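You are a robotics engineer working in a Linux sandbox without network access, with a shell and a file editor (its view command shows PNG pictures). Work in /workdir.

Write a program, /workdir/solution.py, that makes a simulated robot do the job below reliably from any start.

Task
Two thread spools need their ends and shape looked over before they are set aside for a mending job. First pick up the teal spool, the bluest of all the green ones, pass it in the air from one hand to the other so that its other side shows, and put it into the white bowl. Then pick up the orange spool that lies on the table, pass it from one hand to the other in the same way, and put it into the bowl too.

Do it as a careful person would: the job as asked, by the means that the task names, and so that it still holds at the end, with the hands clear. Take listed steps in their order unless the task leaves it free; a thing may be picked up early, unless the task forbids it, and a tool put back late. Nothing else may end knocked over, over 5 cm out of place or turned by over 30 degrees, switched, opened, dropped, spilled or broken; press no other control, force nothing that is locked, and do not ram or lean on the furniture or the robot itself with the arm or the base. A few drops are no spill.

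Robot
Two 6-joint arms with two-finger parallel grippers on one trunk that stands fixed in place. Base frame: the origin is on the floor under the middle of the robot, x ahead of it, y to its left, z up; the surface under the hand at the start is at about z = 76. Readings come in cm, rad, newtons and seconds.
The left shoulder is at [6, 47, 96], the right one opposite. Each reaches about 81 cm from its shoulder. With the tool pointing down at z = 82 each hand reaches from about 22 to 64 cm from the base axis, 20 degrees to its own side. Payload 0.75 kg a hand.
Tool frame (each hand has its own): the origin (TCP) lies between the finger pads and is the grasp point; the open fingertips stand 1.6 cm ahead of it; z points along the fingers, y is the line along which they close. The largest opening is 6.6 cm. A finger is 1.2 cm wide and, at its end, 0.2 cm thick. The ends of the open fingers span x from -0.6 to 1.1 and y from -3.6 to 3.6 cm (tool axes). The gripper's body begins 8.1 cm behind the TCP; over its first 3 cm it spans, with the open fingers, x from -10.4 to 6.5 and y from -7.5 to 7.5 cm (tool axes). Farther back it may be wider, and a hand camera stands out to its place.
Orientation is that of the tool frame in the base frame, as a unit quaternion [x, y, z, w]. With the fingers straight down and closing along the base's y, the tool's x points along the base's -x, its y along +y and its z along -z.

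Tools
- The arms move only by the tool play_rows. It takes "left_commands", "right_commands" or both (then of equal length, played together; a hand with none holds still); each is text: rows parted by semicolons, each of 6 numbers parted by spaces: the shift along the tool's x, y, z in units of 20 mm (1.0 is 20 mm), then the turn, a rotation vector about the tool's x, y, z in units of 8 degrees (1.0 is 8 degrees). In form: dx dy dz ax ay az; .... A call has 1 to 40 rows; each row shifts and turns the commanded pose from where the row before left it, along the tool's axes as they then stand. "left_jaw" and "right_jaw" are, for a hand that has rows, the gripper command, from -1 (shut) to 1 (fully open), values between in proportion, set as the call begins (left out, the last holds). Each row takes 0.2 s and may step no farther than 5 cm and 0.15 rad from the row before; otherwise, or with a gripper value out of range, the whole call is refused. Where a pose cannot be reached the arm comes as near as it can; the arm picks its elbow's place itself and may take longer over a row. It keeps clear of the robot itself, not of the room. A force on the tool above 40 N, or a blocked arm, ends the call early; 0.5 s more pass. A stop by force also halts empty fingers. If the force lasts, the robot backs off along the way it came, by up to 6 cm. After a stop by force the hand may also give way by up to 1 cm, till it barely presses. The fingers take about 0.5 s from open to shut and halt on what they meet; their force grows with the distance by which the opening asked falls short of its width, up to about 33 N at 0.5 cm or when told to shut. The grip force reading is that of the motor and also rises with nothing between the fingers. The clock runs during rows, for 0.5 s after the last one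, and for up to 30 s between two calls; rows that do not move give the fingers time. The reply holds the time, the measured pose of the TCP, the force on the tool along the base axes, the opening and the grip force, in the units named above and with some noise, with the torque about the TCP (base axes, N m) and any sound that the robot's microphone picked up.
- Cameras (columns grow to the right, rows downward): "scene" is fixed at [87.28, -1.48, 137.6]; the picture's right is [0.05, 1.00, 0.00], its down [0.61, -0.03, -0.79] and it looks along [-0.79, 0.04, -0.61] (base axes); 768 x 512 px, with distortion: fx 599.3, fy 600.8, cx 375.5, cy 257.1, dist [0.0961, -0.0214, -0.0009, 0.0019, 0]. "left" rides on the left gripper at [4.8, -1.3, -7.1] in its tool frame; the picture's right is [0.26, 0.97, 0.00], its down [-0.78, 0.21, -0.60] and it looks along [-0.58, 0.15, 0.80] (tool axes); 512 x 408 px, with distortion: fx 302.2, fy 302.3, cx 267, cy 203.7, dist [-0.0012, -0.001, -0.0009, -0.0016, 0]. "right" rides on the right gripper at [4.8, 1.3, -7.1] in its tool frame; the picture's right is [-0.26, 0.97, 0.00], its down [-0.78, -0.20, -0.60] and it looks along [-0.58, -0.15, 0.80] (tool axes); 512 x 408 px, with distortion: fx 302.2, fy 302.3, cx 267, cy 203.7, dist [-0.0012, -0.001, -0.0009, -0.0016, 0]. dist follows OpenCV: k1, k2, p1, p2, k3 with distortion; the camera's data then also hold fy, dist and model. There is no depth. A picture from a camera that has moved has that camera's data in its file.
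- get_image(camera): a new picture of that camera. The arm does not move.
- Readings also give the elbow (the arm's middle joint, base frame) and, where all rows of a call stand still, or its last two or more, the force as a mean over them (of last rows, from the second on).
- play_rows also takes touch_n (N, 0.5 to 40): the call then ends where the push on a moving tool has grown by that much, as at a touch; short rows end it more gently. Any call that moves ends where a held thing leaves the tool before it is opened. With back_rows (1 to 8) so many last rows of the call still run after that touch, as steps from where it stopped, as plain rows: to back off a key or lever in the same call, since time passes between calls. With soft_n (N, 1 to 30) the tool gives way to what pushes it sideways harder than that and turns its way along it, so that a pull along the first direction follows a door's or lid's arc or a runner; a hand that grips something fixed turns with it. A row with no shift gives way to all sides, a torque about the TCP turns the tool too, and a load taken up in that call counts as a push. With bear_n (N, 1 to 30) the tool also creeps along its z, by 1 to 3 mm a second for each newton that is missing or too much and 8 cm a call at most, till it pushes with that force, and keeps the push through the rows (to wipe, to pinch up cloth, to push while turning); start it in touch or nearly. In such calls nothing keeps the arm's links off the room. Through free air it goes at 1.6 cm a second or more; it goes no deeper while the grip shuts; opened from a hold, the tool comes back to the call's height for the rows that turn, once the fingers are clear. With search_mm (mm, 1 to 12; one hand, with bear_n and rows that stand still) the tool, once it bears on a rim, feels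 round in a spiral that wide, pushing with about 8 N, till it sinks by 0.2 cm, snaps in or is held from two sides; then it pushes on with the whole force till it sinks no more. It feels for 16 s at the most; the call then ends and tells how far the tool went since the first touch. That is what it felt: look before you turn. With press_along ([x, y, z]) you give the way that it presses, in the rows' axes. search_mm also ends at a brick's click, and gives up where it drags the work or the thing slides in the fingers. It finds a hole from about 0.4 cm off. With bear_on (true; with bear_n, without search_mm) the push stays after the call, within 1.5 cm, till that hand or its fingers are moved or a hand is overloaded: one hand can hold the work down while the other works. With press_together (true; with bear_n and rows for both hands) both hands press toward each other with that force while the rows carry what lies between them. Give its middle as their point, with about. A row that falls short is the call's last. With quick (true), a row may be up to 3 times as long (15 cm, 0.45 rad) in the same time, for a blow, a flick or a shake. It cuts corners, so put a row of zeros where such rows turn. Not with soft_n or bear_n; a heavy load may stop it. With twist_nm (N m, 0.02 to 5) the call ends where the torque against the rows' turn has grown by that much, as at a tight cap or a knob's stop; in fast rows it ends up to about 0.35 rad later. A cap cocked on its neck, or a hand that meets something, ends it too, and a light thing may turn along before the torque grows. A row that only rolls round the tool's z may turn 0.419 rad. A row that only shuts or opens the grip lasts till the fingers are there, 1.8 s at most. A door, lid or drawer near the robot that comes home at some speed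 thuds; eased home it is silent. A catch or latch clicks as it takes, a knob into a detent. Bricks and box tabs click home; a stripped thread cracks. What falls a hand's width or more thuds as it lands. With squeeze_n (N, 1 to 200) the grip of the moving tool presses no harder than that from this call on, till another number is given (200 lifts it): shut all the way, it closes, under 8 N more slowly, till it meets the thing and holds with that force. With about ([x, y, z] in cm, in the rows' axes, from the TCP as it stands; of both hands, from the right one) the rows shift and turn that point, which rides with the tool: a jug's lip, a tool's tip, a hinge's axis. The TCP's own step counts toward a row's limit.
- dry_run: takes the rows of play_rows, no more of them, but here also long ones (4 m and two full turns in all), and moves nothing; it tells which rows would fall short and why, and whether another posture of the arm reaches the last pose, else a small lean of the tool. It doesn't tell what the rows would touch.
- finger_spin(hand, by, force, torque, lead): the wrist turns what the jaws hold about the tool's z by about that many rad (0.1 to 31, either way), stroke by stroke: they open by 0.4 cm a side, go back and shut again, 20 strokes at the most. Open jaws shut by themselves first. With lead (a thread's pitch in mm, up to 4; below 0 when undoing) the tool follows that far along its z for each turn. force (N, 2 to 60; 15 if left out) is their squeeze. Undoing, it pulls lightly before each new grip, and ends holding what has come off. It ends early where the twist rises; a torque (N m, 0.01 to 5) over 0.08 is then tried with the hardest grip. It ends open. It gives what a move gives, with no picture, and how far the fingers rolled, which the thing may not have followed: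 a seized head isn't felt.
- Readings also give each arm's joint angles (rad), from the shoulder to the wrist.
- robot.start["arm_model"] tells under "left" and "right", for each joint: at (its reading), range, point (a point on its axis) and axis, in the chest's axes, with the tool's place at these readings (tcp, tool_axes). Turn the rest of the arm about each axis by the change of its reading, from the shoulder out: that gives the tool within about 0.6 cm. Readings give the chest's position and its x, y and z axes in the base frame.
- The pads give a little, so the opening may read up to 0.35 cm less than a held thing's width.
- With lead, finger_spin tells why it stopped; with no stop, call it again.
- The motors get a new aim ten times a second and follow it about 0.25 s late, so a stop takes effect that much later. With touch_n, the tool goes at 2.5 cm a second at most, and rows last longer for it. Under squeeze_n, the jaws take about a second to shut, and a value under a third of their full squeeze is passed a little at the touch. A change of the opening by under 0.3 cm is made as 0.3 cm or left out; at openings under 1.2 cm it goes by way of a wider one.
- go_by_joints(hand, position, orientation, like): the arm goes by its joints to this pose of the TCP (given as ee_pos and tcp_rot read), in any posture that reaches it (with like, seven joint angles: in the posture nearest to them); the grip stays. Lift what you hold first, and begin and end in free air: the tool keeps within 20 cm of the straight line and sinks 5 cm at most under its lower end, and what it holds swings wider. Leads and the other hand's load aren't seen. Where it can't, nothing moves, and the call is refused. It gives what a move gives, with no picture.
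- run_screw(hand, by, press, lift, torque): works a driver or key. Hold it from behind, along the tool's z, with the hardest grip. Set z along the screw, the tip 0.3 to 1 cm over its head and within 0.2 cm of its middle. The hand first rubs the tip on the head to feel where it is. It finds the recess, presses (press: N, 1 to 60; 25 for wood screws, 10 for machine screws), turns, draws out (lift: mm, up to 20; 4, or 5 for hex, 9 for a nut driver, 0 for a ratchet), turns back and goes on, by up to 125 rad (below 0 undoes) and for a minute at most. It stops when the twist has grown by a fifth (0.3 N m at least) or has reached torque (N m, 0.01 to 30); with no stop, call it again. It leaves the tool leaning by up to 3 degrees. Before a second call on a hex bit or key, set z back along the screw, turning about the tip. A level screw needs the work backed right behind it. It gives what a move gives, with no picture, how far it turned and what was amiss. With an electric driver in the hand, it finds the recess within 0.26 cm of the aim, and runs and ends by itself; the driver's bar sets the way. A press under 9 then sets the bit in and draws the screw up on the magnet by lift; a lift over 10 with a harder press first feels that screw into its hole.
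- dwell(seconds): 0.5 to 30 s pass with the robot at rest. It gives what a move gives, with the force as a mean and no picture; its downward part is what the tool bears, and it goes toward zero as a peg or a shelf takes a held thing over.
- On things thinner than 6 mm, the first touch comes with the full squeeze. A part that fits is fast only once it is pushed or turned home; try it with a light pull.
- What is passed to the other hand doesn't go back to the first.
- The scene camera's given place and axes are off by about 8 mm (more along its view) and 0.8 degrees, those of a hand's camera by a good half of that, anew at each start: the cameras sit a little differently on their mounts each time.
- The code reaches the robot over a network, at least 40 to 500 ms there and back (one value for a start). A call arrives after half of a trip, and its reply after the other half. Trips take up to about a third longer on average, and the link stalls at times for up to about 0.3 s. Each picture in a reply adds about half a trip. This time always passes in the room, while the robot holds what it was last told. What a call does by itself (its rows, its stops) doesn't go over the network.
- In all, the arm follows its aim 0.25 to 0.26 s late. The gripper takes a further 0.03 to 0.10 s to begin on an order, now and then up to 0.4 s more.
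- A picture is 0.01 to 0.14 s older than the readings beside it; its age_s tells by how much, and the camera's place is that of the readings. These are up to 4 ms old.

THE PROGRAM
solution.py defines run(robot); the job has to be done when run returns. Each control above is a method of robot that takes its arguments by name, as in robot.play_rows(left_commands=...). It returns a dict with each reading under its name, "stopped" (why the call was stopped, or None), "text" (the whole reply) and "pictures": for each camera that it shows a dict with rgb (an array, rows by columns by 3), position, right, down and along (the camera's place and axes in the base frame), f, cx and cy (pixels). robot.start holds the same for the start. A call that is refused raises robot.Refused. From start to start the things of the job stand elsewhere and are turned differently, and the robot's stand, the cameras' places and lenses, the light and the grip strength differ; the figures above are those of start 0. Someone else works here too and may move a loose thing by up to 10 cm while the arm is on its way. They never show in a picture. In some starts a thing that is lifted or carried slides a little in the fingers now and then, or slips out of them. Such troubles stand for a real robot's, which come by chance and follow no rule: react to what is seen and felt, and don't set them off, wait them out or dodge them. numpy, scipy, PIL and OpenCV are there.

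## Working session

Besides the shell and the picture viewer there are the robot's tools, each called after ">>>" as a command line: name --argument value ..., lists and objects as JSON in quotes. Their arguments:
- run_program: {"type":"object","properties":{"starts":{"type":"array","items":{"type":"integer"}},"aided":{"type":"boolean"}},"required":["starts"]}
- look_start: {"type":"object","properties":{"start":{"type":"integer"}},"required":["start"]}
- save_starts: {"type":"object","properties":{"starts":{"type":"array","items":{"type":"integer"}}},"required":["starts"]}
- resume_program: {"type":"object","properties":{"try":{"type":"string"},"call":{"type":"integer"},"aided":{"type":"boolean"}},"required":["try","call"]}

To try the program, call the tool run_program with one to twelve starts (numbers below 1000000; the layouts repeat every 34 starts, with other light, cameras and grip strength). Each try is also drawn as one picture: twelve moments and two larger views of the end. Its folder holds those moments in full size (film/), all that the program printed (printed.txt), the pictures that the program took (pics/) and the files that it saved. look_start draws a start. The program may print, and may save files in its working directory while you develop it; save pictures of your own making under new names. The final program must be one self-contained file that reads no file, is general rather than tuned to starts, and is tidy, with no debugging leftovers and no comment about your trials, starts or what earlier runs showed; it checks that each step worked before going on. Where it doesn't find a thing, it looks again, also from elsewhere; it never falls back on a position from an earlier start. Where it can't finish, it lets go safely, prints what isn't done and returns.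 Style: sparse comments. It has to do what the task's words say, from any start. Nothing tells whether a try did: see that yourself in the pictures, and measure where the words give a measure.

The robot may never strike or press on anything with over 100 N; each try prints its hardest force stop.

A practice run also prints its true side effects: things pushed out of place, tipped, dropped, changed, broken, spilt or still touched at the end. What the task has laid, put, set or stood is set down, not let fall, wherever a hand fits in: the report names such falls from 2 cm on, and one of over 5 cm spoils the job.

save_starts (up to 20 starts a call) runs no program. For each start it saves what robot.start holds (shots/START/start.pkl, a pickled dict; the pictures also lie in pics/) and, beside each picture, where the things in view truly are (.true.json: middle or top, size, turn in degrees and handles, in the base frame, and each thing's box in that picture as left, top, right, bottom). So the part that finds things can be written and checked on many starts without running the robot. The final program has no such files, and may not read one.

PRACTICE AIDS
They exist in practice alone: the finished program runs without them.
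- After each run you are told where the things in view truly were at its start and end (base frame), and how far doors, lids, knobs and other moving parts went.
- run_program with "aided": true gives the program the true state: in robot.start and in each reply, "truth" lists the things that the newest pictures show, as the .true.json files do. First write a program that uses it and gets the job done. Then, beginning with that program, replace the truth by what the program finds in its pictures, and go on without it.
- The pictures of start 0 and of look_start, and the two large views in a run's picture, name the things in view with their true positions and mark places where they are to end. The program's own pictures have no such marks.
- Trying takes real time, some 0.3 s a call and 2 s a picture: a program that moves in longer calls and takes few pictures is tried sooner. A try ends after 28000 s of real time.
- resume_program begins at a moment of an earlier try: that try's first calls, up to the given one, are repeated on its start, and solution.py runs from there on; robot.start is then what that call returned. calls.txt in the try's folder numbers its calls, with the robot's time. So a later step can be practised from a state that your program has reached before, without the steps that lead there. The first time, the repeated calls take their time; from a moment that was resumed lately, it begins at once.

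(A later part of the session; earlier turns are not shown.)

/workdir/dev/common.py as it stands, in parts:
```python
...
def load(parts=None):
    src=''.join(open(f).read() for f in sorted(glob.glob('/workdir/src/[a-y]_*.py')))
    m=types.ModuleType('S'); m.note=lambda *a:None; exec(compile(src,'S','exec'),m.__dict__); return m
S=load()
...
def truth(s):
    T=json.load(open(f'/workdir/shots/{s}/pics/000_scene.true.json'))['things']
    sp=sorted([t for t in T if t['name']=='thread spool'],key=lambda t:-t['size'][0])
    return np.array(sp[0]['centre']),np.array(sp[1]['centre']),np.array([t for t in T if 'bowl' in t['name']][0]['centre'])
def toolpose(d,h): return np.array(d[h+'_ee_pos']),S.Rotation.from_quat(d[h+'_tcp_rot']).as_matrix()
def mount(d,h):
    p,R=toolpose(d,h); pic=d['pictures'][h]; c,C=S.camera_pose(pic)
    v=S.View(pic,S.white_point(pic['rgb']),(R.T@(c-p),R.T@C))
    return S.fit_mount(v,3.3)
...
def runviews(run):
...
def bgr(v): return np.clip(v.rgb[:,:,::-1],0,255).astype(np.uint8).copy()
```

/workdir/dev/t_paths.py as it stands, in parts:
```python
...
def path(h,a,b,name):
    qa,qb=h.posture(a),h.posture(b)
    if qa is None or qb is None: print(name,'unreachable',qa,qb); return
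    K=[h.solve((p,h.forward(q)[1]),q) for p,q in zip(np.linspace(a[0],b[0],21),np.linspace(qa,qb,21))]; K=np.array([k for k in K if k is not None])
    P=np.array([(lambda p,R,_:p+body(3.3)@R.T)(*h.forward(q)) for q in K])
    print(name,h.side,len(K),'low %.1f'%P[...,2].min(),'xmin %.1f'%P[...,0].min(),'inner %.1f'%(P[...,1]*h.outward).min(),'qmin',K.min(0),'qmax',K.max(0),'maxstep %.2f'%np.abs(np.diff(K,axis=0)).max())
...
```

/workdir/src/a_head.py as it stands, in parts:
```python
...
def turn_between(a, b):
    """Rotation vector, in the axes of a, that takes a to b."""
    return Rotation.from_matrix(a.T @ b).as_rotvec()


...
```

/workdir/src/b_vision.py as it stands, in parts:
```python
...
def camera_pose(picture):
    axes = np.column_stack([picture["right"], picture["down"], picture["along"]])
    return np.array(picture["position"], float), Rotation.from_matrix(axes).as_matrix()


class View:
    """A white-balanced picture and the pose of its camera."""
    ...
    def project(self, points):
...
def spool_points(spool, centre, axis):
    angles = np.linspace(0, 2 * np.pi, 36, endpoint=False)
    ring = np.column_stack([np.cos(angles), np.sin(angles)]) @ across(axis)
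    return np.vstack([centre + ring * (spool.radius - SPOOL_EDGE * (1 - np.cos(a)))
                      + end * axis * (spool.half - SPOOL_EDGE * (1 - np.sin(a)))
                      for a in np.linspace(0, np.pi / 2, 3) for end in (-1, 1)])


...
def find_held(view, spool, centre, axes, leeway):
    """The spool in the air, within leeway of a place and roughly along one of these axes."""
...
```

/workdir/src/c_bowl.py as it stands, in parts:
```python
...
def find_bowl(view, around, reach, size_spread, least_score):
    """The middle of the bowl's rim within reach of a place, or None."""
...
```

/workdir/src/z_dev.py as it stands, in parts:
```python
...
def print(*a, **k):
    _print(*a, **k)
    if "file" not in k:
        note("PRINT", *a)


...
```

View /workdir/runs/008_start2/film.png

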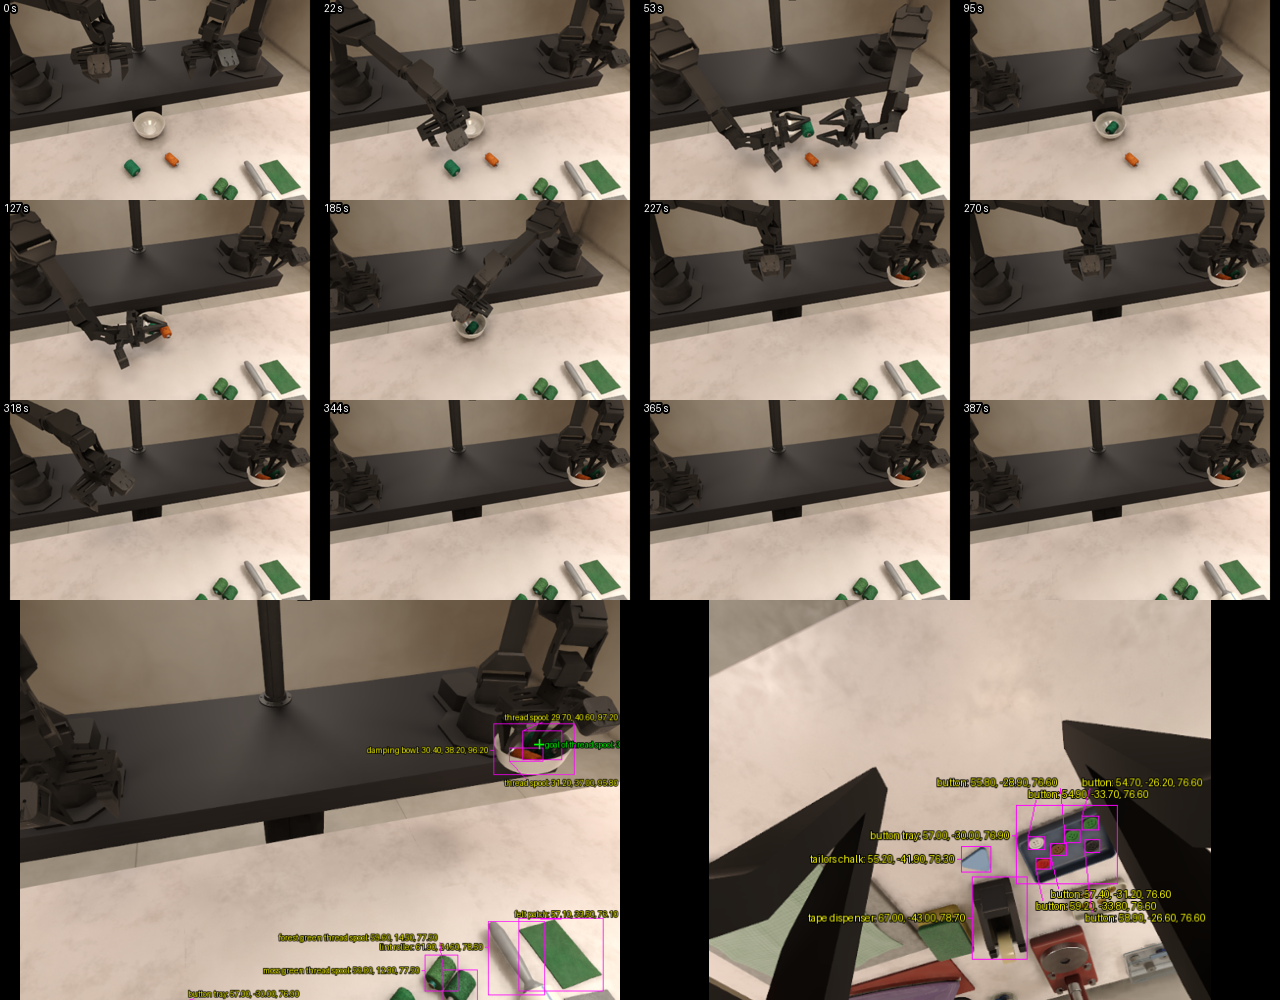

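```bash
cd /workdir/dev; cat t_log.py; python3 t_log.py 008_start8 85 98; python3 t_log.py 008_start2 92 103; cat > t_pics.py <<'E'
from common import *
ims=[]
for spec in sys.argv[1:]:
    run,idx=spec.split(':'); idx=[int(x) for x in idx.split(',')]
    for i,c,v,tp,last,r in runviews(run):
        if i in idx:
            im=cv2.resize(np.clip(255*(bgr(v)/255.)**0.7,0,255).astype(np.uint8),(400,319),interpolation=cv2.INTER_AREA)
            cv2.putText(im,f'{run} {i} {c}',(4,16),0,0.5,(0,255,255),2); ims.append(im)
while len(ims)%4: ims.append(ims[0]*0)
cv2.imwrite('m.png',np.vstack([np.hstack(ims[i:i+4]) for i in range(0,len(ims),4)]))
E
python3 t_pics.py 008_start8:87,91,93,97 008_start2:92,96,98,102
```

```text
from common import *
run=sys.argv[1]; a=int(sys.argv[2]); b=int(sys.argv[3])
L=pickle.load(open(f'/workdir/runs/{run}/log.pkl','rb'))
for i in range(a,min(b+1,len(L))):
    r=L[i]
    if r.get('_call')=='get_image': print(i,'pic',r['_args']); continue
    A=r.get('_args',{}); h='left' if any('left' in k or v=='left' for k,v in A.items() if True) else 'right'
    print(i,r.get('_call'),h,'rows',A.get(h+'_commands','').count(';')+1,'t',r['time_s'],r[h+'_ee_pos'],'q',r[h+'_joint angles'],'F',r[h+'_wrist_force'],'op',r[h+'_opening'],(r['stopped'] or '')[:60])
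85 pic {'camera': 'left'}
86 play_rows left rows 5 t 154.4 [29.44, 7.47, 85.18] q [0.939, 0.496, 0.0, 1.597, 0.258, 1.054, 0.829] F [-9.5, 14.1, 1.6] op 2.73 
87 pic {'camera': 'left'}
88 play_rows left rows 6 t 157.0 [29.18, 7.35, 82.9] q [0.944, 0.531, 0.0, 1.621, 0.272, 0.988, 0.805] F [2.7, -4.0, 6.7] op 2.73 
89 play_rows left rows 6 t 158.8 [29.07, 7.21, 80.33] q [0.946, 0.579, 0.0, 1.635, 0.288, 0.927, 0.784] F [-0.1, 1.3, 7.7] op 2.73 
90 play_rows left rows 6 t 160.7 [29.04, 7.22, 79.75] q [0.949, 0.592, 0.0, 1.637, 0.284, 0.916, 0.784] F [-0.3, 0.4, 15.7] op 2.73 
91 pic {'camera': 'left'}
92 play_rows left rows 1 t 162.3 [29.04, 7.08, 79.69] q [0.951, 0.593, 0.0, 1.637, 0.284, 0.909, 0.782] F [0.9, -0.2, 16.0] op 3.22 
93 pic {'camera': 'left'}
94 play_rows left rows 11 t 165.4 [29.87, 8.25, 84.31] q [0.923, 0.508, 0.0, 1.607, 0.255, 1.049, 0.796] F [-1.8, 0.8, -12.6] op 3.25 
95 play_rows left rows 1 t 171.1 [30.1, 8.11, 84.92] q [0.92, 0.499, 0.0, 1.599, 0.257, 1.058, 0.798] F [1.7, -1.6, -6.8] op 3.95 
96 play_rows left rows 7 t 173.1 [30.51, 11.05, 88.51] q [0.871, 0.386, 0.0, 1.655, 0.248, 1.127, 0.768] F [11.7, -13.8, -6.2] op 4.06 
97 pic {'camera': 'left'}
98 pic {'camera': 'scene'}
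92 pic {'camera': 'left'}
93 play_rows left rows 5 t 187.6 [28.01, -5.22, 82.45] q [1.079, 0.846, 0.0, 1.056, 0.29, 1.169, 0.192] F [2.4, -4.3, 5.6] op 2.73 
94 play_rows left rows 6 t 189.5 [27.75, -5.26, 80.3] q [1.084, 0.871, 0.0, 1.086, 0.298, 1.112, 0.169] F [5.5, -9.5, 7.1] op 2.73 
95 play_rows left rows 11 t 192.5 [28.06, -5.57, 80.09] q [1.077, 0.883, 0.0, 1.073, 0.311, 1.103, 0.162] F [6.2, -15.3, 12.6] op 2.73 
96 pic {'camera': 'left'}
97 play_rows left rows 1 t 194.1 [28.02, -5.54, 80.02] q [1.077, 0.883, 0.0, 1.073, 0.312, 1.103, 0.162] F [1.7, -5.0, 11.6] op 3.51 
98 pic {'camera': 'left'}
99 play_rows left rows 16 t 198.4 [28.98, -3.73, 84.3] q [1.047, 0.799, 0.0, 1.082, 0.295, 1.213, 0.168] F [3.5, -7.9, 2.6] op 3.51 
100 play_rows left rows 1 t 204.2 [29.06, -3.61, 83.96] q [1.047, 0.801, 0.0, 1.091, 0.293, 1.203, 0.168] F [-2.0, 2.1, -0.3] op 4.5 
101 play_rows left rows 12 t 207.4 [31.05, -1.09, 87.1] q [0.991, 0.724, 0.0, 1.121, 0.286, 1.269, 0.122] F [12.0, -19.7, -7.2] op 4.53 
102 pic {'camera': 'left'}
103 pic {'camera': 'scene'}
```

View /workdir/dev/m.png

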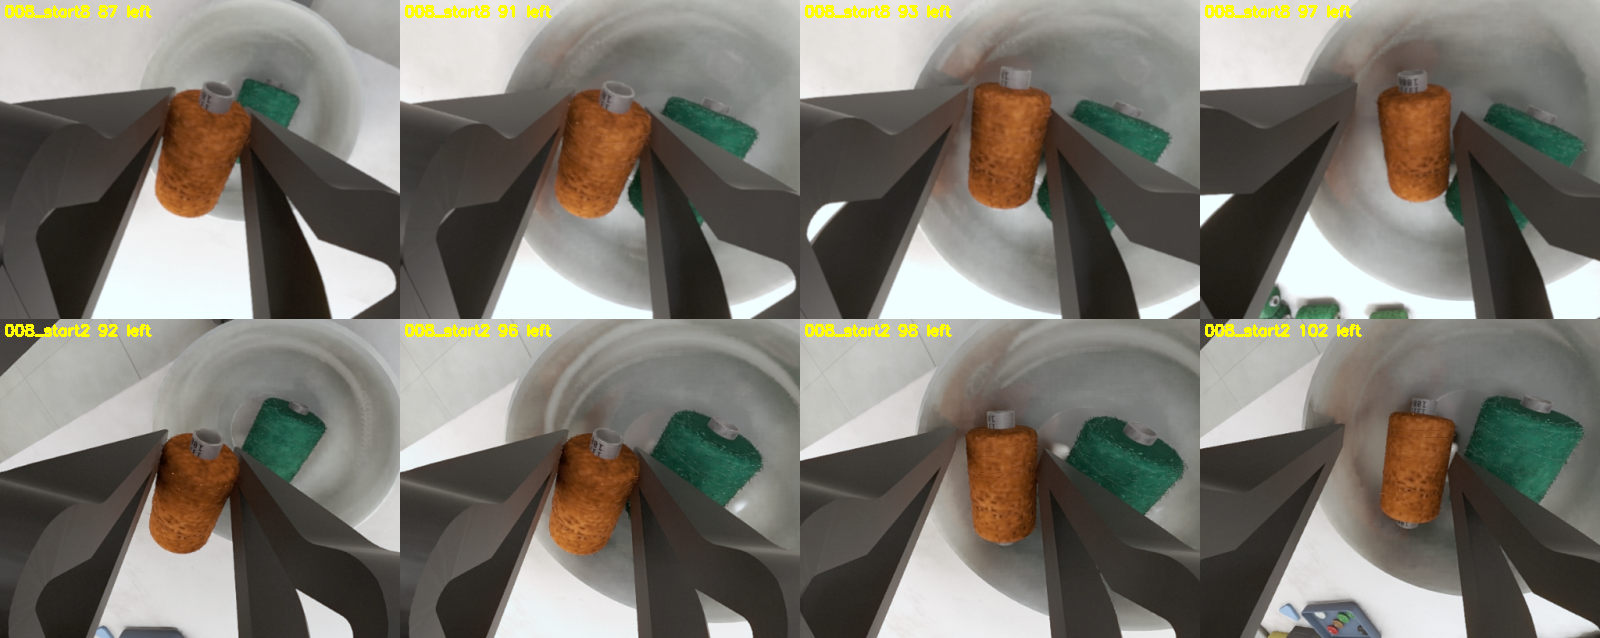

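```bash
cd /workdir/dev; python3 - <<'E'
from common import *
zs=set()
for s in range(40):
    try: t,o,b=truth(s); zs.add((t[2],o[2],b[2]))
    except Exception as e: pass
print(zs)
E
cat > collect.py <<'E'
# gathers hand views over the bowl, with the truth
from common import *
out=[]
for run in sorted(os.listdir('/workdir/runs')):
    if run<'007' or not os.path.exists(f'/workdir/runs/{run}/log.pkl'): continue
    if os.path.exists(f'/workdir/dev/cache/{run}.pkl'): continue
    out=[]
    for i,c,v,tp,last,r in runviews(run):
        if c=='scene' or 'truth' not in r or i==0: continue
        T=r['truth']; b=[t for t in T if 'bowl' in t['name']]
        if not b or b[0]['centre'][2]>79: continue
        b=np.array(b[0]['centre']); b[2]=81.1
        p,R=tp
        if np.linalg.norm((p-b)[:2])>6 or R[2,2]>-0.8: continue
        sp={('T' if t['size'][0]>3.2 else 'O'):np.array(t['centre']) for t in T if t['name']=='thread spool'}
        held=None
        op=last[c+'_opening']
        for k,ss in (('T',S.TEAL),('O',S.ORANGE)):
            if k in sp and np.linalg.norm(sp[k]-p)<3 and last[c+'_gripper_force']>10:
                h=S.find_held(v,ss,p+R@[-.8,0,.9],[R[:,0]],3)
                if h: held=(k,h.centre,sp[k])
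        pic=r['pictures'][c]
        out.append(dict(run=run,i=i,c=c,pic=pic,white=np.array(pic['rgb'][200,200])/1 if 0 else None,pose=(v.position,v.axes),tp=tp,bowl=b,sp=sp,held=held,op=op,W=(pic['rgb'].astype(float).sum((0,1))/v.rgb.sum((0,1)))))
    os.makedirs('cache',exist_ok=True); pickle.dump(out,open(f'cache/{run}.pkl','wb'))
E
python3 collect.py; cat > t_b2.py <<'E'
from common import *
D=[d for f in sorted(glob.glob('cache/*.pkl')) for d in pickle.load(open(f,'rb'))]
for d in D:
    v=S.View(d['pic'],d['W'],d['pose']); p,R=d['tp']
    off=d['held'][1]-d['held'][2] if d['held'] else np.zeros(3)
    s=''
    for sp in (0.1,0.04,0.0):
        b=S.find_bowl(v,d['bowl']+[.3,.3,0],3,sp,0.15)
        s+='  '+(str(b-d['bowl']-off) if b is not None else 'None')
    print(d['run'],d['i'],d['c'][0],'z%.1f'%p[2],d['held'] and d['held'][0],off,s)
E
python3 t_b2.py
```

```text
{(np.float64(77.8), np.float64(77.4), np.float64(78.6))}
007_start1 43 l z90.0 T [-0.   -0.48 -0.16]   [0.54 0.24 0.16]  [0.54 0.24 0.16]  [0.54 0.24 0.16]
007_start1 45 l z84.7 T [ 0.03 -0.5  -0.28]   [ 0.16 -0.09 -0.06]  [ 0.16 -0.09 -0.06]  [-0.03  0.08  0.28]
007_start1 49 l z79.3 T [-0.12 -0.57 -0.17]   [ 0.13 -0.08  0.05]  [ 0.13 -0.08  0.05]  [ 0.18 -0.09  0.17]
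007_start1 51 l z79.2 None [0. 0. 0.]   [ 0.01 -0.65 -0.12]  [ 0.01 -0.65 -0.12]  [ 0.06 -0.6   0.  ]
007_start1 55 l z89.7 None [0. 0. 0.]   [ 0.75 -0.22 -0.67]  [ 0.75 -0.22 -0.67]  [ 0.3  -0.36  0.  ]
007_start3 30 l z89.9 T [0.05 0.77 0.03]   [-0.41  0.13 -0.03]  [-0.41  0.13 -0.03]  [-0.41  0.13 -0.03]
007_start3 32 l z85.2 T [0.1  0.85 0.11]   [ 0.08  0.11 -0.34]  [ 0.08  0.11 -0.34]  [-0.04 -0.07 -0.11]
007_start3 36 l z79.4 T [0.12 0.84 0.12]   [ 0.49  0.65 -0.6 ]  [ 0.55  0.59 -0.35]  [ 0.54  0.54 -0.12]
007_start3 38 l z79.4 None [0. 0. 0.]   [ 0.61  1.49 -0.48]  [ 0.67  1.37 -0.23]  [-0.3   1.08  0.  ]
007_start3 42 l z88.9 None [0. 0. 0.]   [-0.31  0.98 -0.15]  [-0.31  0.98 -0.15]  [-0.36  0.96  0.  ]
007_start3 71 r z89.0 O [ 0.41 -0.76 -0.11]   [-0.36 -0.36 -0.35]  [-0.36 -0.36 -0.35]  [-0.41 -0.32  0.11]
007_start3 73 r z84.6 O [ 0.64 -0.77 -0.23]   [-0.06 -0.11 -0.38]  [-0.28 -0.28 -0.17]  [-0.4  -0.25  0.23]
007_start3 77 r z81.3 O [ 0.56 -0.72 -0.16]   [ 0.13 -0.15 -0.31]  [ 0.09 -0.15 -0.1 ]  [-0.02 -0.06  0.16]
007_start3 79 r z81.2 None [0. 0. 0.]   [ 1.   -1.06 -0.67]  [ 0.15 -1.12 -0.25]  [-0.3  -1.44  0.  ]
007_start3 83 r z88.7 None [0. 0. 0.]   [ 0.43 -1.17 -0.71]  [ 0.34 -1.2  -0.57]  [-0.06 -1.32  0.  ]
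007_start6 32 l z89.9 T [-0.04  0.32 -0.13]   [-0.17  0.24 -0.19]  [-0.17  0.24 -0.19]  [-0.32  0.04  0.13]
007_start6 34 l z85.0 T [-0.01  0.41 -0.1 ]   [-0.05 -0.17 -0.  ]  [-0.05 -0.17 -0.  ]  [ 0.01 -0.17  0.1 ]
007_start6 38 l z79.6 T [-0.01  0.51 -0.04]   [ 0.45  0.45 -0.46]  [-0.12  0.13 -0.17]  [0.85 0.03 0.04]
007_start6 40 l z79.5 None [0. 0. 0.]   [ 0.5   0.97 -0.56]  [-0.08  0.39 -0.21]  [-0.6   0.36  0.  ]
007_start6 44 l z89.9 None [0. 0. 0.]   [-0.32  0.27 -0.31]  [-0.32  0.27 -0.31]  [-0.24  0.36  0.  ]
007_start6 76 l z89.2 O [ 0.16  0.2  -0.06]   [-0.22  0.02  0.52]  [-0.22  0.02  0.52]  [-0.28  0.16  0.06]
007_start6 78 l z85.9 O [ 0.17  0.3  -0.11]   [-0.02 -0.33 -0.02]  [-0.02 -0.33 -0.02]  [ 0.01 -0.36  0.11]
007_start6 82 l z81.0 O [0.15 0.24 0.01]   [ 0.06 -0.15 -0.09]  [ 0.06 -0.15 -0.09]  [ 0.03 -0.06 -0.01]
007_start6 84 l z80.9 None [0. 0. 0.]   [ 0.33  0.26 -0.23]  [ 0.33  0.26 -0.23]  [0.12 0.36 0.  ]
007_start6 88 l z89.8 None [0. 0. 0.]   [-0.09  0.15 -0.51]  [-0.09  0.15 -0.51]  [-0.24  0.06  0.  ]
008_start0 30 l z89.7 T [-0.14  0.39 -0.09]   [-0.19 -0.24 -0.06]  [-0.19 -0.24 -0.06]  [-0.52 -0.33  0.09]
008_start0 32 l z84.7 T [-0.17  0.45 -0.08]   [ 0.08  0.09 -0.22]  [ 0.08  0.09 -0.22]  [ 0.11 -0.03  0.08]
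008_start0 36 l z79.2 T [-0.1   0.47 -0.  ]   [ 0.53  0.38 -0.47]  [-0.19  0.07 -0.18]  [-0.56 -0.17  0.  ]
008_start0 38 l z79.1 None [0. 0. 0.]   [ 0.27  0.76 -0.45]  [-0.42  0.5  -0.17]  [-0.78  0.24  0.  ]
008_start0 42 l z89.7 None [0. 0. 0.]   [-0.51  0.42 -0.61]  [-0.51  0.42 -0.61]  [-0.66  0.06  0.  ]
008_start0 76 r z89.4 O [ 0.09  0.6  -0.05]   [0.84 0.1  0.36]  [0.84 0.1  0.36]  [0.75 0.24 0.05]
008_start0 78 r z85.6 O [-0.09  0.69 -0.07]   [ 0.47  0.02 -0.17]  [ 0.47  0.02 -0.17]  [ 0.45 -0.15  0.07]
008_start0 82 r z80.8 O [-0.01  0.7   0.1 ]   [-0.17 -0.24 -0.72]  [-0.14 -0.2  -0.4 ]  [-0.35  0.08 -0.1 ]
008_start0 84 r z80.7 None [0. 0. 0.]   [-0.23  0.89 -0.62]  [-0.08  0.55 -0.3 ]  [-0.36  0.72  0.  ]
008_start0 88 r z90.1 None [0. 0. 0.]   [1.06 0.55 0.32]  [1.06 0.55 0.32]  [0.96 0.66 0.  ]
008_start1 34 l z90.1 T [-0.   -0.44 -0.17]   [0.42 0.2  0.17]  [0.42 0.2  0.17]  [0.42 0.2  0.17]
008_start1 36 l z85.3 T [-0.05 -0.45 -0.22]   [ 0.35 -0.03 -0.02]  [ 0.35 -0.03 -0.02]  [0.11 0.09 0.22]
008_start1 40 l z79.6 T [-0.18 -0.55 -0.21]   [ 0.24 -0.03  0.02]  [ 0.24 -0.03  0.02]  [-0.   -0.35  0.21]
008_start1 42 l z79.5 None [0. 0. 0.]   [ 0.12 -0.52 -0.25]  [ 0.12 -0.52 -0.25]  [-0.18 -0.84  0.  ]
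008_start1 46 l z89.9 None [0. 0. 0.]   [ 0.75 -0.23 -0.68]  [ 0.75 -0.23 -0.68]  [ 0.3  -0.36  0.  ]
008_start1 80 l z88.6 O [-0.1  -0.25 -0.91]   [0.4  0.44 0.22]  [0.4  0.44 0.22]  [0.58 0.85 0.91]
008_start1 82 l z84.3 O [-0.01 -0.21 -0.82]   [ 0.16 -0.09  0.44]  [ 0.16 -0.09  0.44]  [0.01 0.33 0.82]
008_start1 86 l z80.4 O [-0.18 -0.23 -0.79]   [0.22 0.03 0.07]  [ 0.01 -0.08  0.45]  [ 0.18 -0.13  0.79]
008_start1 88 l z80.3 None [0. 0. 0.]   [ 0.11 -0.01 -0.72]  [-0.29 -0.   -0.34]  [ 0.06 -0.9   0.  ]
008_start1 92 l z89.3 None [0. 0. 0.]   [ 0.38  0.11 -0.53]  [ 0.38  0.11 -0.53]  [0.18 0.06 0.  ]
008_start2 39 l z89.4 T [ 0.11 -0.18 -0.32]   [ 0.8   0.41 -0.11]  [ 0.8   0.41 -0.11]  [0.61 0.3  0.32]
008_start2 41 l z84.8 T [ 0.12 -0.22 -0.2 ]   [ 0.57  0.11 -0.29]  [ 0.34  0.08 -0.09]  [0.18 0.04 0.2 ]
008_start2 45 l z79.2 T [ 0.02 -0.14 -0.11]   [ 0.63  0.53 -0.08]  [ 0.26 -0.11 -0.04]  [-0.08 -0.16  0.11]
008_start2 47 l z79.0 None [0. 0. 0.]   [ 0.34 -0.23 -0.3 ]  [ 0.6   0.39 -0.15]  [-0.12 -0.36  0.  ]
008_start2 51 l z89.0 None [0. 0. 0.]   [ 1.12 -0.29 -0.42]  [ 1.12 -0.29 -0.42]  [ 0.6  -0.06  0.  ]
008_start2 86 l z88.8 O [ 0.06 -0.06 -0.54]   [0.38 0.11 0.06]  [0.38 0.11 0.06]  [0.6  0.24 0.54]
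008_start2 88 l z88.8 O [ 0.06 -0.06 -0.55]   [0.44 0.11 0.06]  [0.44 0.11 0.06]  [0.6  0.24 0.55]
008_start2 90 l z89.5 O [ 0.04 -0.08 -0.57]   [ 0.5   0.1  -0.11]  [ 0.5   0.1  -0.11]  [0.68 0.44 0.57]
008_start2 92 l z84.3 O [ 0.05 -0.12 -0.79]   [ 1.02 -0.01 -0.32]  [ 0.5  -0.13  0.38]  [ 0.31 -0.3   0.79]
008_start2 96 l z80.1 O [ 0.01 -0.04 -0.82]   [0.67 0.2  0.18]  [0.17 0.68 0.58]  [-0.13  1.    0.82]
008_start2 98 l z80.0 None [0. 0. 0.]   [ 0.84  0.09 -0.62]  [0.   0.84 0.  ]  [0.   0.84 0.  ]
008_start4 30 l z89.5 T [-0.14  0.49 -0.14]   [-0.42 -0.29 -0.02]  [-0.42 -0.29 -0.02]  [-0.4  -0.31  0.14]
008_start4 32 l z84.9 T [-0.07  0.56 -0.14]   [ 0.02  0.08 -0.31]  [ 0.02  0.08 -0.31]  [ 0.01 -0.14  0.14]
008_start4 36 l z79.2 T [ 0.03  0.63 -0.  ]   [ 0.55  0.49 -0.52]  [ 0.52  0.3  -0.16]  [0.51 0.27 0.  ]
008_start4 38 l z79.2 None [0. 0. 0.]   [ 0.57  1.2  -0.51]  [ 0.55  1.07 -0.22]  [0.54 0.9  0.  ]
008_start4 42 l z89.7 None [0. 0. 0.]   [-0.38  0.33 -0.32]  [-0.38  0.33 -0.32]  [-0.6   0.18  0.  ]
008_start4 74 r z88.9 O [ 0.14  0.04 -0.28]   [ 0.23 -0.14 -0.04]  [ 0.23 -0.14 -0.04]  [ 0.28 -0.04  0.28]
008_start4 76 r z84.8 O [ 0.08 -0.01 -0.23]   [ 0.23 -0.15 -0.24]  [ 0.23 -0.15 -0.24]  [ 0.22 -0.11  0.23]
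008_start4 80 r z80.2 O [ 0.13 -0.11 -0.12]   [-0.01  0.23 -0.45]  [-0.14  0.14 -0.16]  [-0.19  0.17  0.12]
008_start4 82 r z80.3 None [0. 0. 0.]   [ 0.06  0.1  -0.43]  [-0.03  0.05 -0.21]  [-0.12  0.    0.  ]
008_start4 86 r z89.2 None [0. 0. 0.]   [0.54 0.   0.  ]  [0.54 0.   0.  ]  [0.54 0.   0.  ]
008_start5 32 l z89.2 T [-0.49 -0.31 -0.24]   [ 0.22 -0.32 -0.5 ]  [ 0.15 -0.48 -0.19]  [-0.05 -0.41  0.24]
008_start5 34 l z84.8 T [-0.54 -0.26 -0.21]   [ 0.08 -0.31 -0.09]  [ 0.08 -0.31 -0.09]  [-0.06 -0.52  0.21]
008_start5 38 l z79.2 T [-0.56 -0.34 -0.09]   [ 0.38  0.31 -0.36]  [ 0.18 -0.03 -0.08]  [-0.34 -0.62  0.09]
008_start5 40 l z79.0 None [0. 0. 0.]   [-0.25 -0.09 -0.43]  [-0.44 -0.43 -0.16]  [-0.96 -1.02  0.  ]
008_start5 44 l z89.4 None [0. 0. 0.]   [-0.17 -0.62 -0.75]  [-0.39 -0.65 -0.59]  [-0.78 -1.02  0.  ]
008_start5 73 r z88.9 O [-0.23  0.42  0.6 ]   [-0.34  0.59  0.36]  [ 0.06  1.47 -0.9 ]  [-0.37  1.56 -0.6 ]
008_start5 75 r z84.7 O [-0.44  0.46  0.8 ]   [ 0.07  0.29 -0.2 ]  [ 0.17 -0.1  -1.12]  [ 0.62  0.62 -0.8 ]
008_start5 79 r z82.1 O [-0.29  0.41  0.77]   [-0.27  0.42 -0.25]  [ 0.35  0.19 -0.77]  [ 0.35  0.19 -0.77]
008_start5 81 r z82.0 None [0. 0. 0.]   [-0.57  0.81  0.51]  [ 0.3   0.73 -0.08]  [0.12 0.66 0.  ]
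008_start5 85 r z90.1 None [0. 0. 0.]   [-0.77  0.94  0.9 ]  [-0.66  0.81  0.61]  [-0.42  1.08  0.  ]
008_start8 34 l z90.0 T [ 0.11 -0.33 -0.13]   [0.67 0.45 0.13]  [0.67 0.45 0.13]  [0.67 0.45 0.13]
008_start8 36 l z85.2 T [ 0.26 -0.64  0.11]   [-0.03  0.28 -0.32]  [-0.03  0.28 -0.32]  None
008_start8 39 l z93.3 T [ 0.29 -0.5   0.09]   [ 1.01  0.48 -0.29]  [ 1.    0.48 -0.27]  [ 0.5   0.47 -0.09]
008_start8 41 l z90.0 T [ 0.2  -0.27 -0.15]   [ 0.49  0.22 -0.17]  [ 0.49  0.22 -0.17]  [0.58 0.33 0.15]
008_start8 43 l z84.9 T [ 0.04 -0.3  -0.17]   [ 0.23  0.11 -0.05]  [ 0.23  0.11 -0.05]  [ 0.14 -0.    0.17]
008_start8 47 l z79.4 T [-0.13 -0.42 -0.05]   [ 0.16  0.05 -0.05]  [ 0.16  0.05 -0.05]  [ 0.01 -0.12  0.05]
008_start8 49 l z79.3 None [0. 0. 0.]   [-0.01 -0.48 -0.05]  [-0.01 -0.48 -0.05]  [-0.12 -0.54  0.  ]
008_start8 53 l z89.9 None [0. 0. 0.]   [ 1.15  0.11 -0.65]  [ 1.15  0.11 -0.65]  [ 0.78 -0.12  0.  ]
008_start8 85 l z89.3 O [ 0.07 -0.08 -0.63]   [0.4  0.59 0.31]  [0.4  0.59 0.31]  [0.35 0.44 0.63]
008_start8 87 l z85.2 O [-0.01 -0.1  -0.65]   [0.79 0.16 0.29]  [0.79 0.16 0.29]  [0.85 0.04 0.65]
008_start8 91 l z79.8 O [-0.16 -0.2  -0.3 ]   [ 0.65  0.43 -0.24]  [0.14 0.35 0.11]  [-0.08  0.44  0.3 ]
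008_start8 93 l z79.7 None [0. 0. 0.]   [ 0.78  0.19 -0.68]  [-0.05  0.06 -0.13]  [-0.24  0.12  0.  ]
```

```bash
cd /workdir/dev; cat > t_or.py <<'E'
from common import *
D=[d for f in sorted(glob.glob('cache/*.pkl')) for d in pickle.load(open(f,'rb'))]
ims=[]
for d in D:
    if not d['held'] or d['held'][0]!='O' or not 83<d['tp'][0][2]<87: continue
    v=S.View(d['pic'],d['W'],d['pose']); p,R=d['tp']; sp=S.ORANGE
    h=S.find_held(v,sp,p+R@[-.8,0,.9],[R[:,0]],3)
    im=np.clip(255*(bgr(v)/255.)**0.7,0,255).astype(np.uint8)
    c=v.project(h.centre).astype(int); x0,y0=c[0]-85,c[1]-120
    im=cv2.resize(im[y0:y0+220,x0:x0+170],None,fx=2,fy=2,interpolation=cv2.INTER_CUBIC)
    hull=cv2.convexHull(((v.project(S.spool_points(sp,h.centre,h.axis))-[x0,y0])*2+.5).astype(np.float32))
    cv2.polylines(im,[(hull*16).astype(np.int32)],True,(0,255,255),1,cv2.LINE_AA,4)
    cv2.putText(im,d['run'][2:]+' %.2f'%(h.centre-d['held'][2])[2],(4,16),0,0.5,(255,0,0),2)
    print(d['run'],d['c'],(h.centre-p)@R,h.axis@R,d['op'])
    ims.append(im)
while len(ims)%4: ims.append(ims[0]*0)
cv2.imwrite('m.png',np.vstack([np.hstack(ims[i:i+4]) for i in range(0,len(ims),4)]))
E
python3 t_or.py
```

```text
007_start3 right [-0.99 -0.02  0.47] [ 1.   -0.01 -0.08] 2.64
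007_start6 left [-1.78  0.04  0.42] [ 0.99 -0.01 -0.15] 2.54
008_start0 right [-0.68 -0.01  0.46] [ 0.98  0.   -0.17] 2.62
008_start1 left [-1.68  0.01  0.65] [ 0.99  0.02 -0.14] 2.63
008_start2 left [-1.37  0.02  0.7 ] [ 1.   0.  -0.1] 2.73
008_start4 right [-0.85  0.02  0.5 ] [ 0.99 -0.01 -0.13] 2.67
008_start5 right [-1.25  0.17  0.08] [ 0.97  0.06 -0.23] 2.67
008_start8 left [-1.29  0.02  0.73] [ 0.99 -0.   -0.11] 2.73
```

View /workdir/dev/m.png

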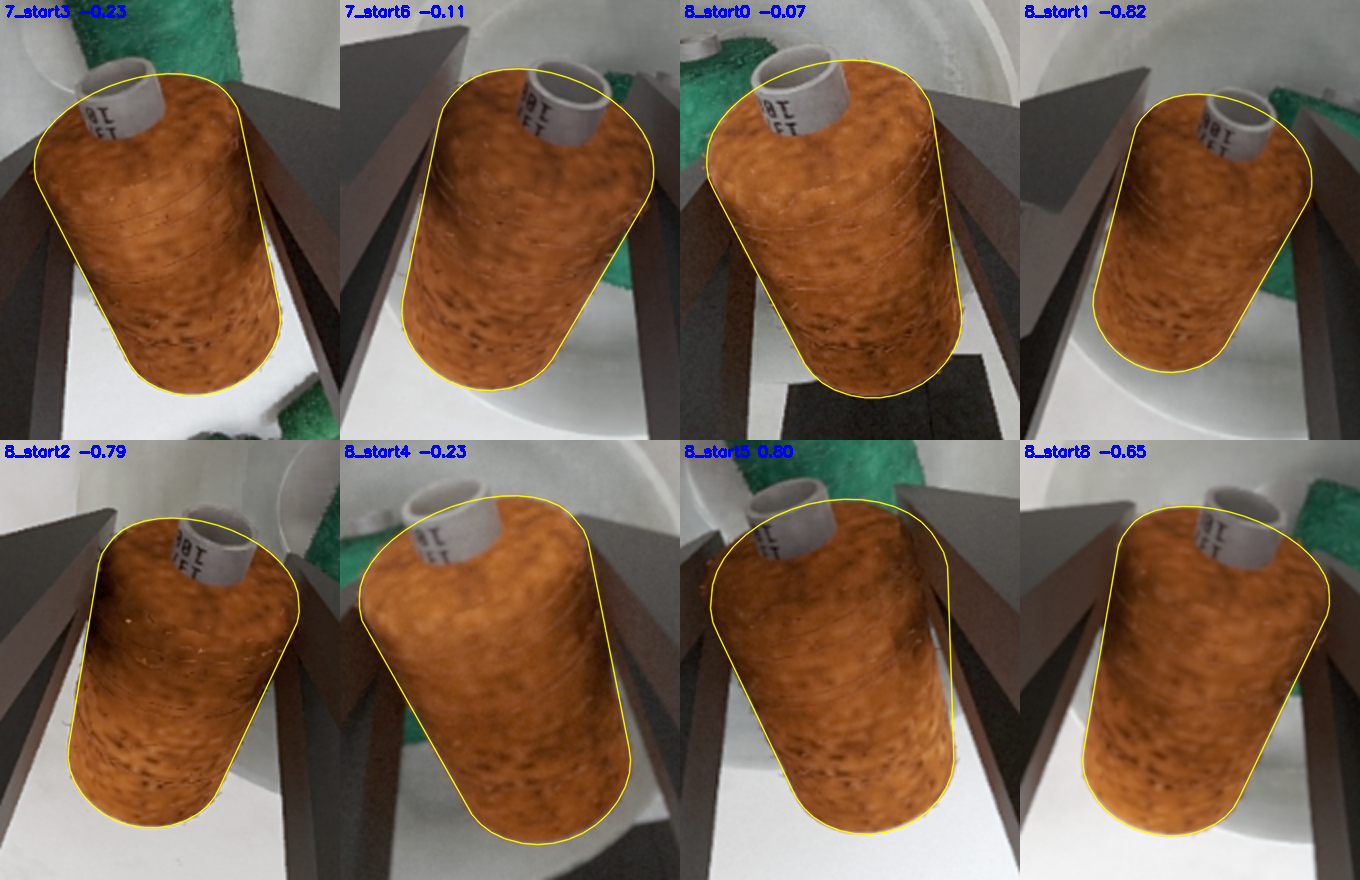

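```bash
cd /workdir; grep -v "bowl score" runs/008_start5/notes.txt | sed -e "s/'thread', //g" -e "s/'dampin', /B/" | cut -c1-170; cd dev; python3 - <<'E'
from common import *
for run in ['007_start3','007_start6','008_start0','008_start1','008_start2','008_start4','008_start5','008_start8']:
    d=pickle.load(open(f'/workdir/runs/{run}/log.pkl','rb'))[0]
    for h in ('left','right'):
        p,R=toolpose(d,h); c,C=S.camera_pose(d['pictures'][h]); m=mount(d,h)
        print(run,h,d['pictures'][h]['f'],m[0]-R.T@(c-p),np.degrees(S.turn_between(R.T@C,m[1])))
E
```

```text
[1 t=0]    truth scene [([44.6, -3.4, 77.8]), (B[31.3, 6.7, 78.6]), ([44.5, 10.5, 77.4])]
[1 t=0] bowl from afar [31.64  7.35 81.  ]
[2 t=0]    truth scene [([44.6, -3.4, 77.8]), (B[31.3, 6.7, 78.6]), ([44.5, 10.5, 77.4])]
[2 t=0] search Sight(centre=array([43.78, -2.7 , 76.69]), axis=array([0.87, 0.5 , 0.03]), hue=158.6722412109375)
[2 t=0] plans []
[2 t=0] plans [('left', 4.26), ('right', 0.56)]
[6 t=7]    truth right [([44.6, -3.4, 77.8]), (B[31.3, 6.7, 78.6]), ([44.5, 10.5, 77.4])]
[6 t=7] hover right Sight(centre=array([44.23, -2.86, 77.99]), axis=array([ 0.92,  0.4 , -0.03]), hue=156.93003845214844)
[6 t=7] grip [  0. -10.   0.] 0.1499999999999999 cost 0.57
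[9 t=11]    truth right [([44.6, -3.4, 77.8]), (B[31.3, 6.7, 78.6]), ([44.5, 10.5, 77.4])]
[9 t=11] station [0.5, 0, -4.2] miss [ 0.15 -0.05 -0.07] centre [44.22 -2.94 78.05] axis [ 0.99  0.   -0.16] hue 157
[11 t=15]    truth right [([44.6, -3.4, 77.8]), (B[31.3, 6.7, 78.6]), ([44.5, 10.5, 77.4])]
[11 t=15] station [0, 0, 0] miss [ 0.11 -0.06  0.07] centre [44.31 -3.09 78.05] axis [ 0.99 -0.01 -0.16] hue 157
[14 t=19]    truth right [([44.5, -3.4, 86.3]), (B[31.3, 6.7, 78.6]), ([44.5, 10.5, 77.4])]
[14 t=19] in hand right [-1.    0.02  0.36] [ 0.99 -0.01 -0.16] 3.33
[16 t=24]    truth right [([39.9, 0.6, 93.1]), (B[31.3, 6.7, 78.6]), ([44.5, 10.5, 77.4])]
[16 t=24] in hand right [-0.99  0.03  0.41] [ 0.99 -0.   -0.16] 3.33
[19 t=33]    truth left [([39.8, 0.6, 93.1]), (B[31.3, 6.7, 78.6]), ([44.5, 10.5, 77.4])]
[19 t=33] standoff Sight(centre=array([40.84,  1.14, 92.68]), axis=array([0.95, 0.32, 0.08]), hue=154.606201171875)
[21 t=36]    truth left [([39.8, 0.6, 93.2]), (B[31.3, 6.7, 78.6]), ([44.5, 10.5, 77.4])]
[21 t=36] station [0.6, 0, -4.5] miss [-0.37  0.42 -0.1 ] centre [40.4   1.16 92.65] axis [ 0.99  0.   -0.17] hue 155
[23 t=38]    truth left [([39.8, 0.6, 93.2]), (B[31.3, 6.7, 78.6]), ([44.5, 10.5, 77.4])]
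[23 t=38] station [0, 0, 0] miss [-0.5  -0.23 -0.05] centre [40.25  1.08 92.82] axis [ 0.99  0.   -0.12] hue 154
[25 t=40]    truth left [([39.8, 0.6, 93.3]), (B[31.3, 6.7, 78.6]), ([44.5, 10.5, 77.4])]
[25 t=40] station [0, 0, 0] miss [ 0.01 -0.01  0.07] centre [40.27  1.02 92.84] axis [ 0.98 -0.   -0.18] hue 154
[26 t=41] both 3.33 3.38
[30 t=50]    truth left [([39.9, 0.6, 93.2]), (B[31.3, 6.7, 78.6]), ([44.5, 10.5, 77.4])]
[30 t=50] in hand left [-1.03 -0.01  0.68] [ 0.99  0.01 -0.14] 3.38
[32 t=59]    truth left [([31.7, 7.0, 88.9]), (B[31.3, 6.7, 78.6]), ([44.5, 10.5, 77.4])]
[32 t=59] in hand left [-1.11  0.03  0.78] [ 0.99 -0.   -0.17] 3.38
[32 t=59] bowl seen [30.93  5.88 80.71]
[34 t=63]    truth left [([31.5, 7.5, 84.4]), (B[31.3, 6.7, 78.6]), ([44.5, 10.5, 77.4])]
[34 t=63] in hand left [-1.1   0.02  0.78] [ 0.98  0.01 -0.18] 3.38
[34 t=63] bowl seen [30.86  6.11 80.81]
[34 t=63] release at [-0.    1.05 -2.17] x [-0.98  0.   -0.17] z [ 0.17  0.14 -0.98]
[37 t=69] release miss [-0.07  0.11  0.01]
[38 t=69]    truth left [([31.3, 7.6, 78.8]), (B[31.3, 6.7, 78.6]), ([44.5, 10.5, 77.4])]
[40 t=70]    truth left [([31.2, 7.4, 78.5]), (B[31.3, 6.7, 78.6]), ([44.5, 10.5, 77.4])]
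[44 t=77]    truth left [([31.2, 7.4, 78.5]), (B[31.3, 6.7, 78.6]), ([44.5, 10.5, 77.4])]
[44 t=77] bowl seen [31.53  6.67 79.55]
[44 t=77] in bowl teal spool (array([-0.71,  0.13, -1.55]), array([ 1.  , -0.  , -0.01]), 155)
[45 t=77]    truth scene [([31.2, 7.4, 78.5]), (B[31.3, 6.7, 78.6]), ([44.5, 10.5, 77.4])]
[45 t=77] bowl from afar [31.76  7.48 81.  ]
[46 t=77]    truth scene [([31.2, 7.4, 78.5]), (B[31.3, 6.7, 78.6]), ([44.5, 10.5, 77.4])]
[46 t=77] search Sight(centre=array([43.3 , 11.14, 75.95]), axis=array([0.87, 0.48, 0.08]), hue=26.788915634155273)
[46 t=77] plans []
[46 t=77] plans [('left', 1.02), ('right', 3.22)]
[49 t=82]    truth left [([31.2, 7.4, 78.5]), (B[31.3, 6.7, 78.6]), ([44.5, 10.5, 77.4])]
[49 t=82] hover left Sight(centre=array([44.57,  9.96, 76.81]), axis=array([ 0.86,  0.5 , -0.05]), hue=24.843048095703125)
[49 t=82] grip [0. 0. 0.] 0.44999999999999996 cost 0.03
[52 t=86]    truth left [([31.2, 7.4, 78.5]), (B[31.3, 6.7, 78.6]), ([44.5, 10.5, 77.4])]
[52 t=86] station [0.5, 0, -4.2] miss [ 0.02  0.33 -0.2 ] centre [44.5  10.23 77.07] axis [ 1.   -0.01  0.01] hue 23
[54 t=89]    truth left [([31.2, 7.4, 78.5]), (B[31.3, 6.7, 78.6]), ([44.5, 10.5, 77.4])]
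[54 t=89] station [0, 0, 0] miss [-0.    0.11  0.09] centre [44.45 10.35 77.18] axis [1.   0.   0.02] hue 20
[57 t=93]    truth left [([31.2, 7.4, 78.5]), (B[31.3, 6.7, 78.6]), ([44.5, 10.8, 85.4])]
[57 t=93] in hand left [-1.26  0.05  0.87] [ 0.95 -0.02 -0.32] 2.67
[59 t=100]    truth left [([31.2, 7.4, 78.5]), (B[31.3, 6.7, 78.6]), ([40.5, -0.1, 93.2])]
[59 t=100] in hand left [-1.14  0.02  0.73] [ 0.94 -0.03 -0.35] 2.67
[62 t=108]    truth right [([31.2, 7.4, 78.5]), (B[31.3, 6.7, 78.6]), ([40.4, -0.1, 93.3])]
[62 t=108] standoff Sight(centre=array([42.25, -0.76, 93.81]), axis=array([ 0.88, -0.47, -0.12]), hue=20.176729202270508)
[64 t=111]    truth right [([31.2, 7.4, 78.5]), (B[31.3, 6.7, 78.6]), ([40.4, -0.1, 93.4])]
[64 t=111] station [0.6, 0, -4.5] miss [-0.43 -0.34 -0.25] centre [41.68 -0.87 93.74] axis [ 0.98  0.02 -0.18] hue 20
[66 t=113]    truth right [([31.2, 7.4, 78.5]), (B[31.3, 6.7, 78.6]), ([40.4, -0.1, 93.5])]
[66 t=113] station [0, 0, 0] miss [-0.26  0.26  0.07] centre [41.36 -0.78 93.77] axis [ 1.   -0.02 -0.08] hue 19
[67 t=115] both 2.67 2.71
[71 t=123]    truth right [([31.2, 7.4, 78.5]), (B[31.3, 6.7, 78.6]), ([40.5, 0.0, 93.6])]
[71 t=123] in hand right [-1.41  0.01  0.62] [ 1.   -0.04 -0.01] 2.71
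[73 t=132]    truth right [([31.2, 7.4, 78.5]), (B[31.3, 6.7, 78.6]), ([33.6, 4.5, 88.0])]
[73 t=132] in hand right [-1.38  0.09  0.35] [ 0.99  0.03 -0.14] 2.67
[73 t=132] bowl seen [31.14  8.55 80.85]
[73 t=132] in bowl teal spool (array([-0.3 ,  0.02, -1.54]), array([ 0.99, -0.12, -0.05]), 157)
[75 t=135]    truth right [([31.2, 7.4, 78.5]), (B[31.3, 6.7, 78.6]), ([31.9, 5.9, 83.9])]
[75 t=135] in hand right [-1.25  0.17  0.08] [ 0.97  0.06 -0.23] 2.67
[75 t=135] bowl seen [30.86  7.48 81.65]
[75 t=135] in bowl teal spool None
[75 t=135] release at [ 0.9  -1.95 -0.3 ] x [-0.97  0.26  0.  ] z [ 0.07  0.27 -0.96]
[78 t=142] release miss [-0.11  0.42  0.72]
[79 t=142]    truth right [([31.3, 7.7, 78.5]), (B[31.3, 6.7, 78.6]), ([32.0, 5.7, 81.3])]
[81 t=143]    truth right [([31.4, 8.0, 78.5]), (B[31.4, 7.0, 78.6]), ([32.2, 5.5, 80.5])]
[85 t=149]    truth right [([31.4, 8.0, 78.5]), (B[31.4, 7.0, 78.6]), ([30.8, 4.8, 78.7])]
[85 t=149] bowl seen [30.64  7.94 81.95]
[85 t=149] in bowl teal spool (array([ 0.27,  1.06, -2.93]), array([ 0.99, -0.1 , -0.06]), 156)
[85 t=149] in bowl orange spool (array([-0.63, -2.13, -3.17]), array([ 0.99, -0.09, -0.09]), 23)
[86 t=154] END
007_start3 left 302.2 [ 0.   -0.03 -0.19] [-0.12  0.2  -0.57]
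007_start3 right 302.2 [ 0.16 -0.1   0.14] [0.11 0.04 0.31]
007_start6 left 302.2 [-0.61 -0.11  0.43] [ 0.13  0.07 -0.21]
007_start6 right 302.2 [-0.07 -0.16  0.41] [-0.06  0.17 -0.15]
008_start0 left 302.2 [-0.83 -0.11  0.87] [-0.17  0.01  0.01]
008_start0 right 302.2 [ 0.05 -0.47  0.25] [-0.04 -0.11  0.54]
008_start1 left 302.2 [ 0.32 -0.19 -0.63] [-0.   -0.06  0.14]
008_start1 right 302.2 [ 0.25  0.19 -0.25] [ 0.04  0.06 -0.25]
008_start2 left 302.2 [0.31 0.33 0.21] [ 0.11  0.2  -0.05]
008_start2 right 302.2 [ 0.45  0.22 -0.49] [-0.11  0.01  0.22]
008_start4 left 302.2 [-0.32 -0.18 -0.06] [ 0.18  0.06 -0.16]
008_start4 right 302.2 [-0.3   0.04  0.75] [ 0.17  0.12 -0.11]
008_start5 left 302.2 [-0.24  0.19 -0.01] [0.02 0.13 0.25]
008_start5 right 302.2 [-0.65 -0.14  0.15] [-0.22  0.01 -0.45]
008_start8 left 302.2 [-0.55  0.36  0.16] [-0.15  0.1  -0.22]
008_start8 right 302.2 [ 0.63 -0.09 -0.48] [-0.07 -0.03  0.07]
```

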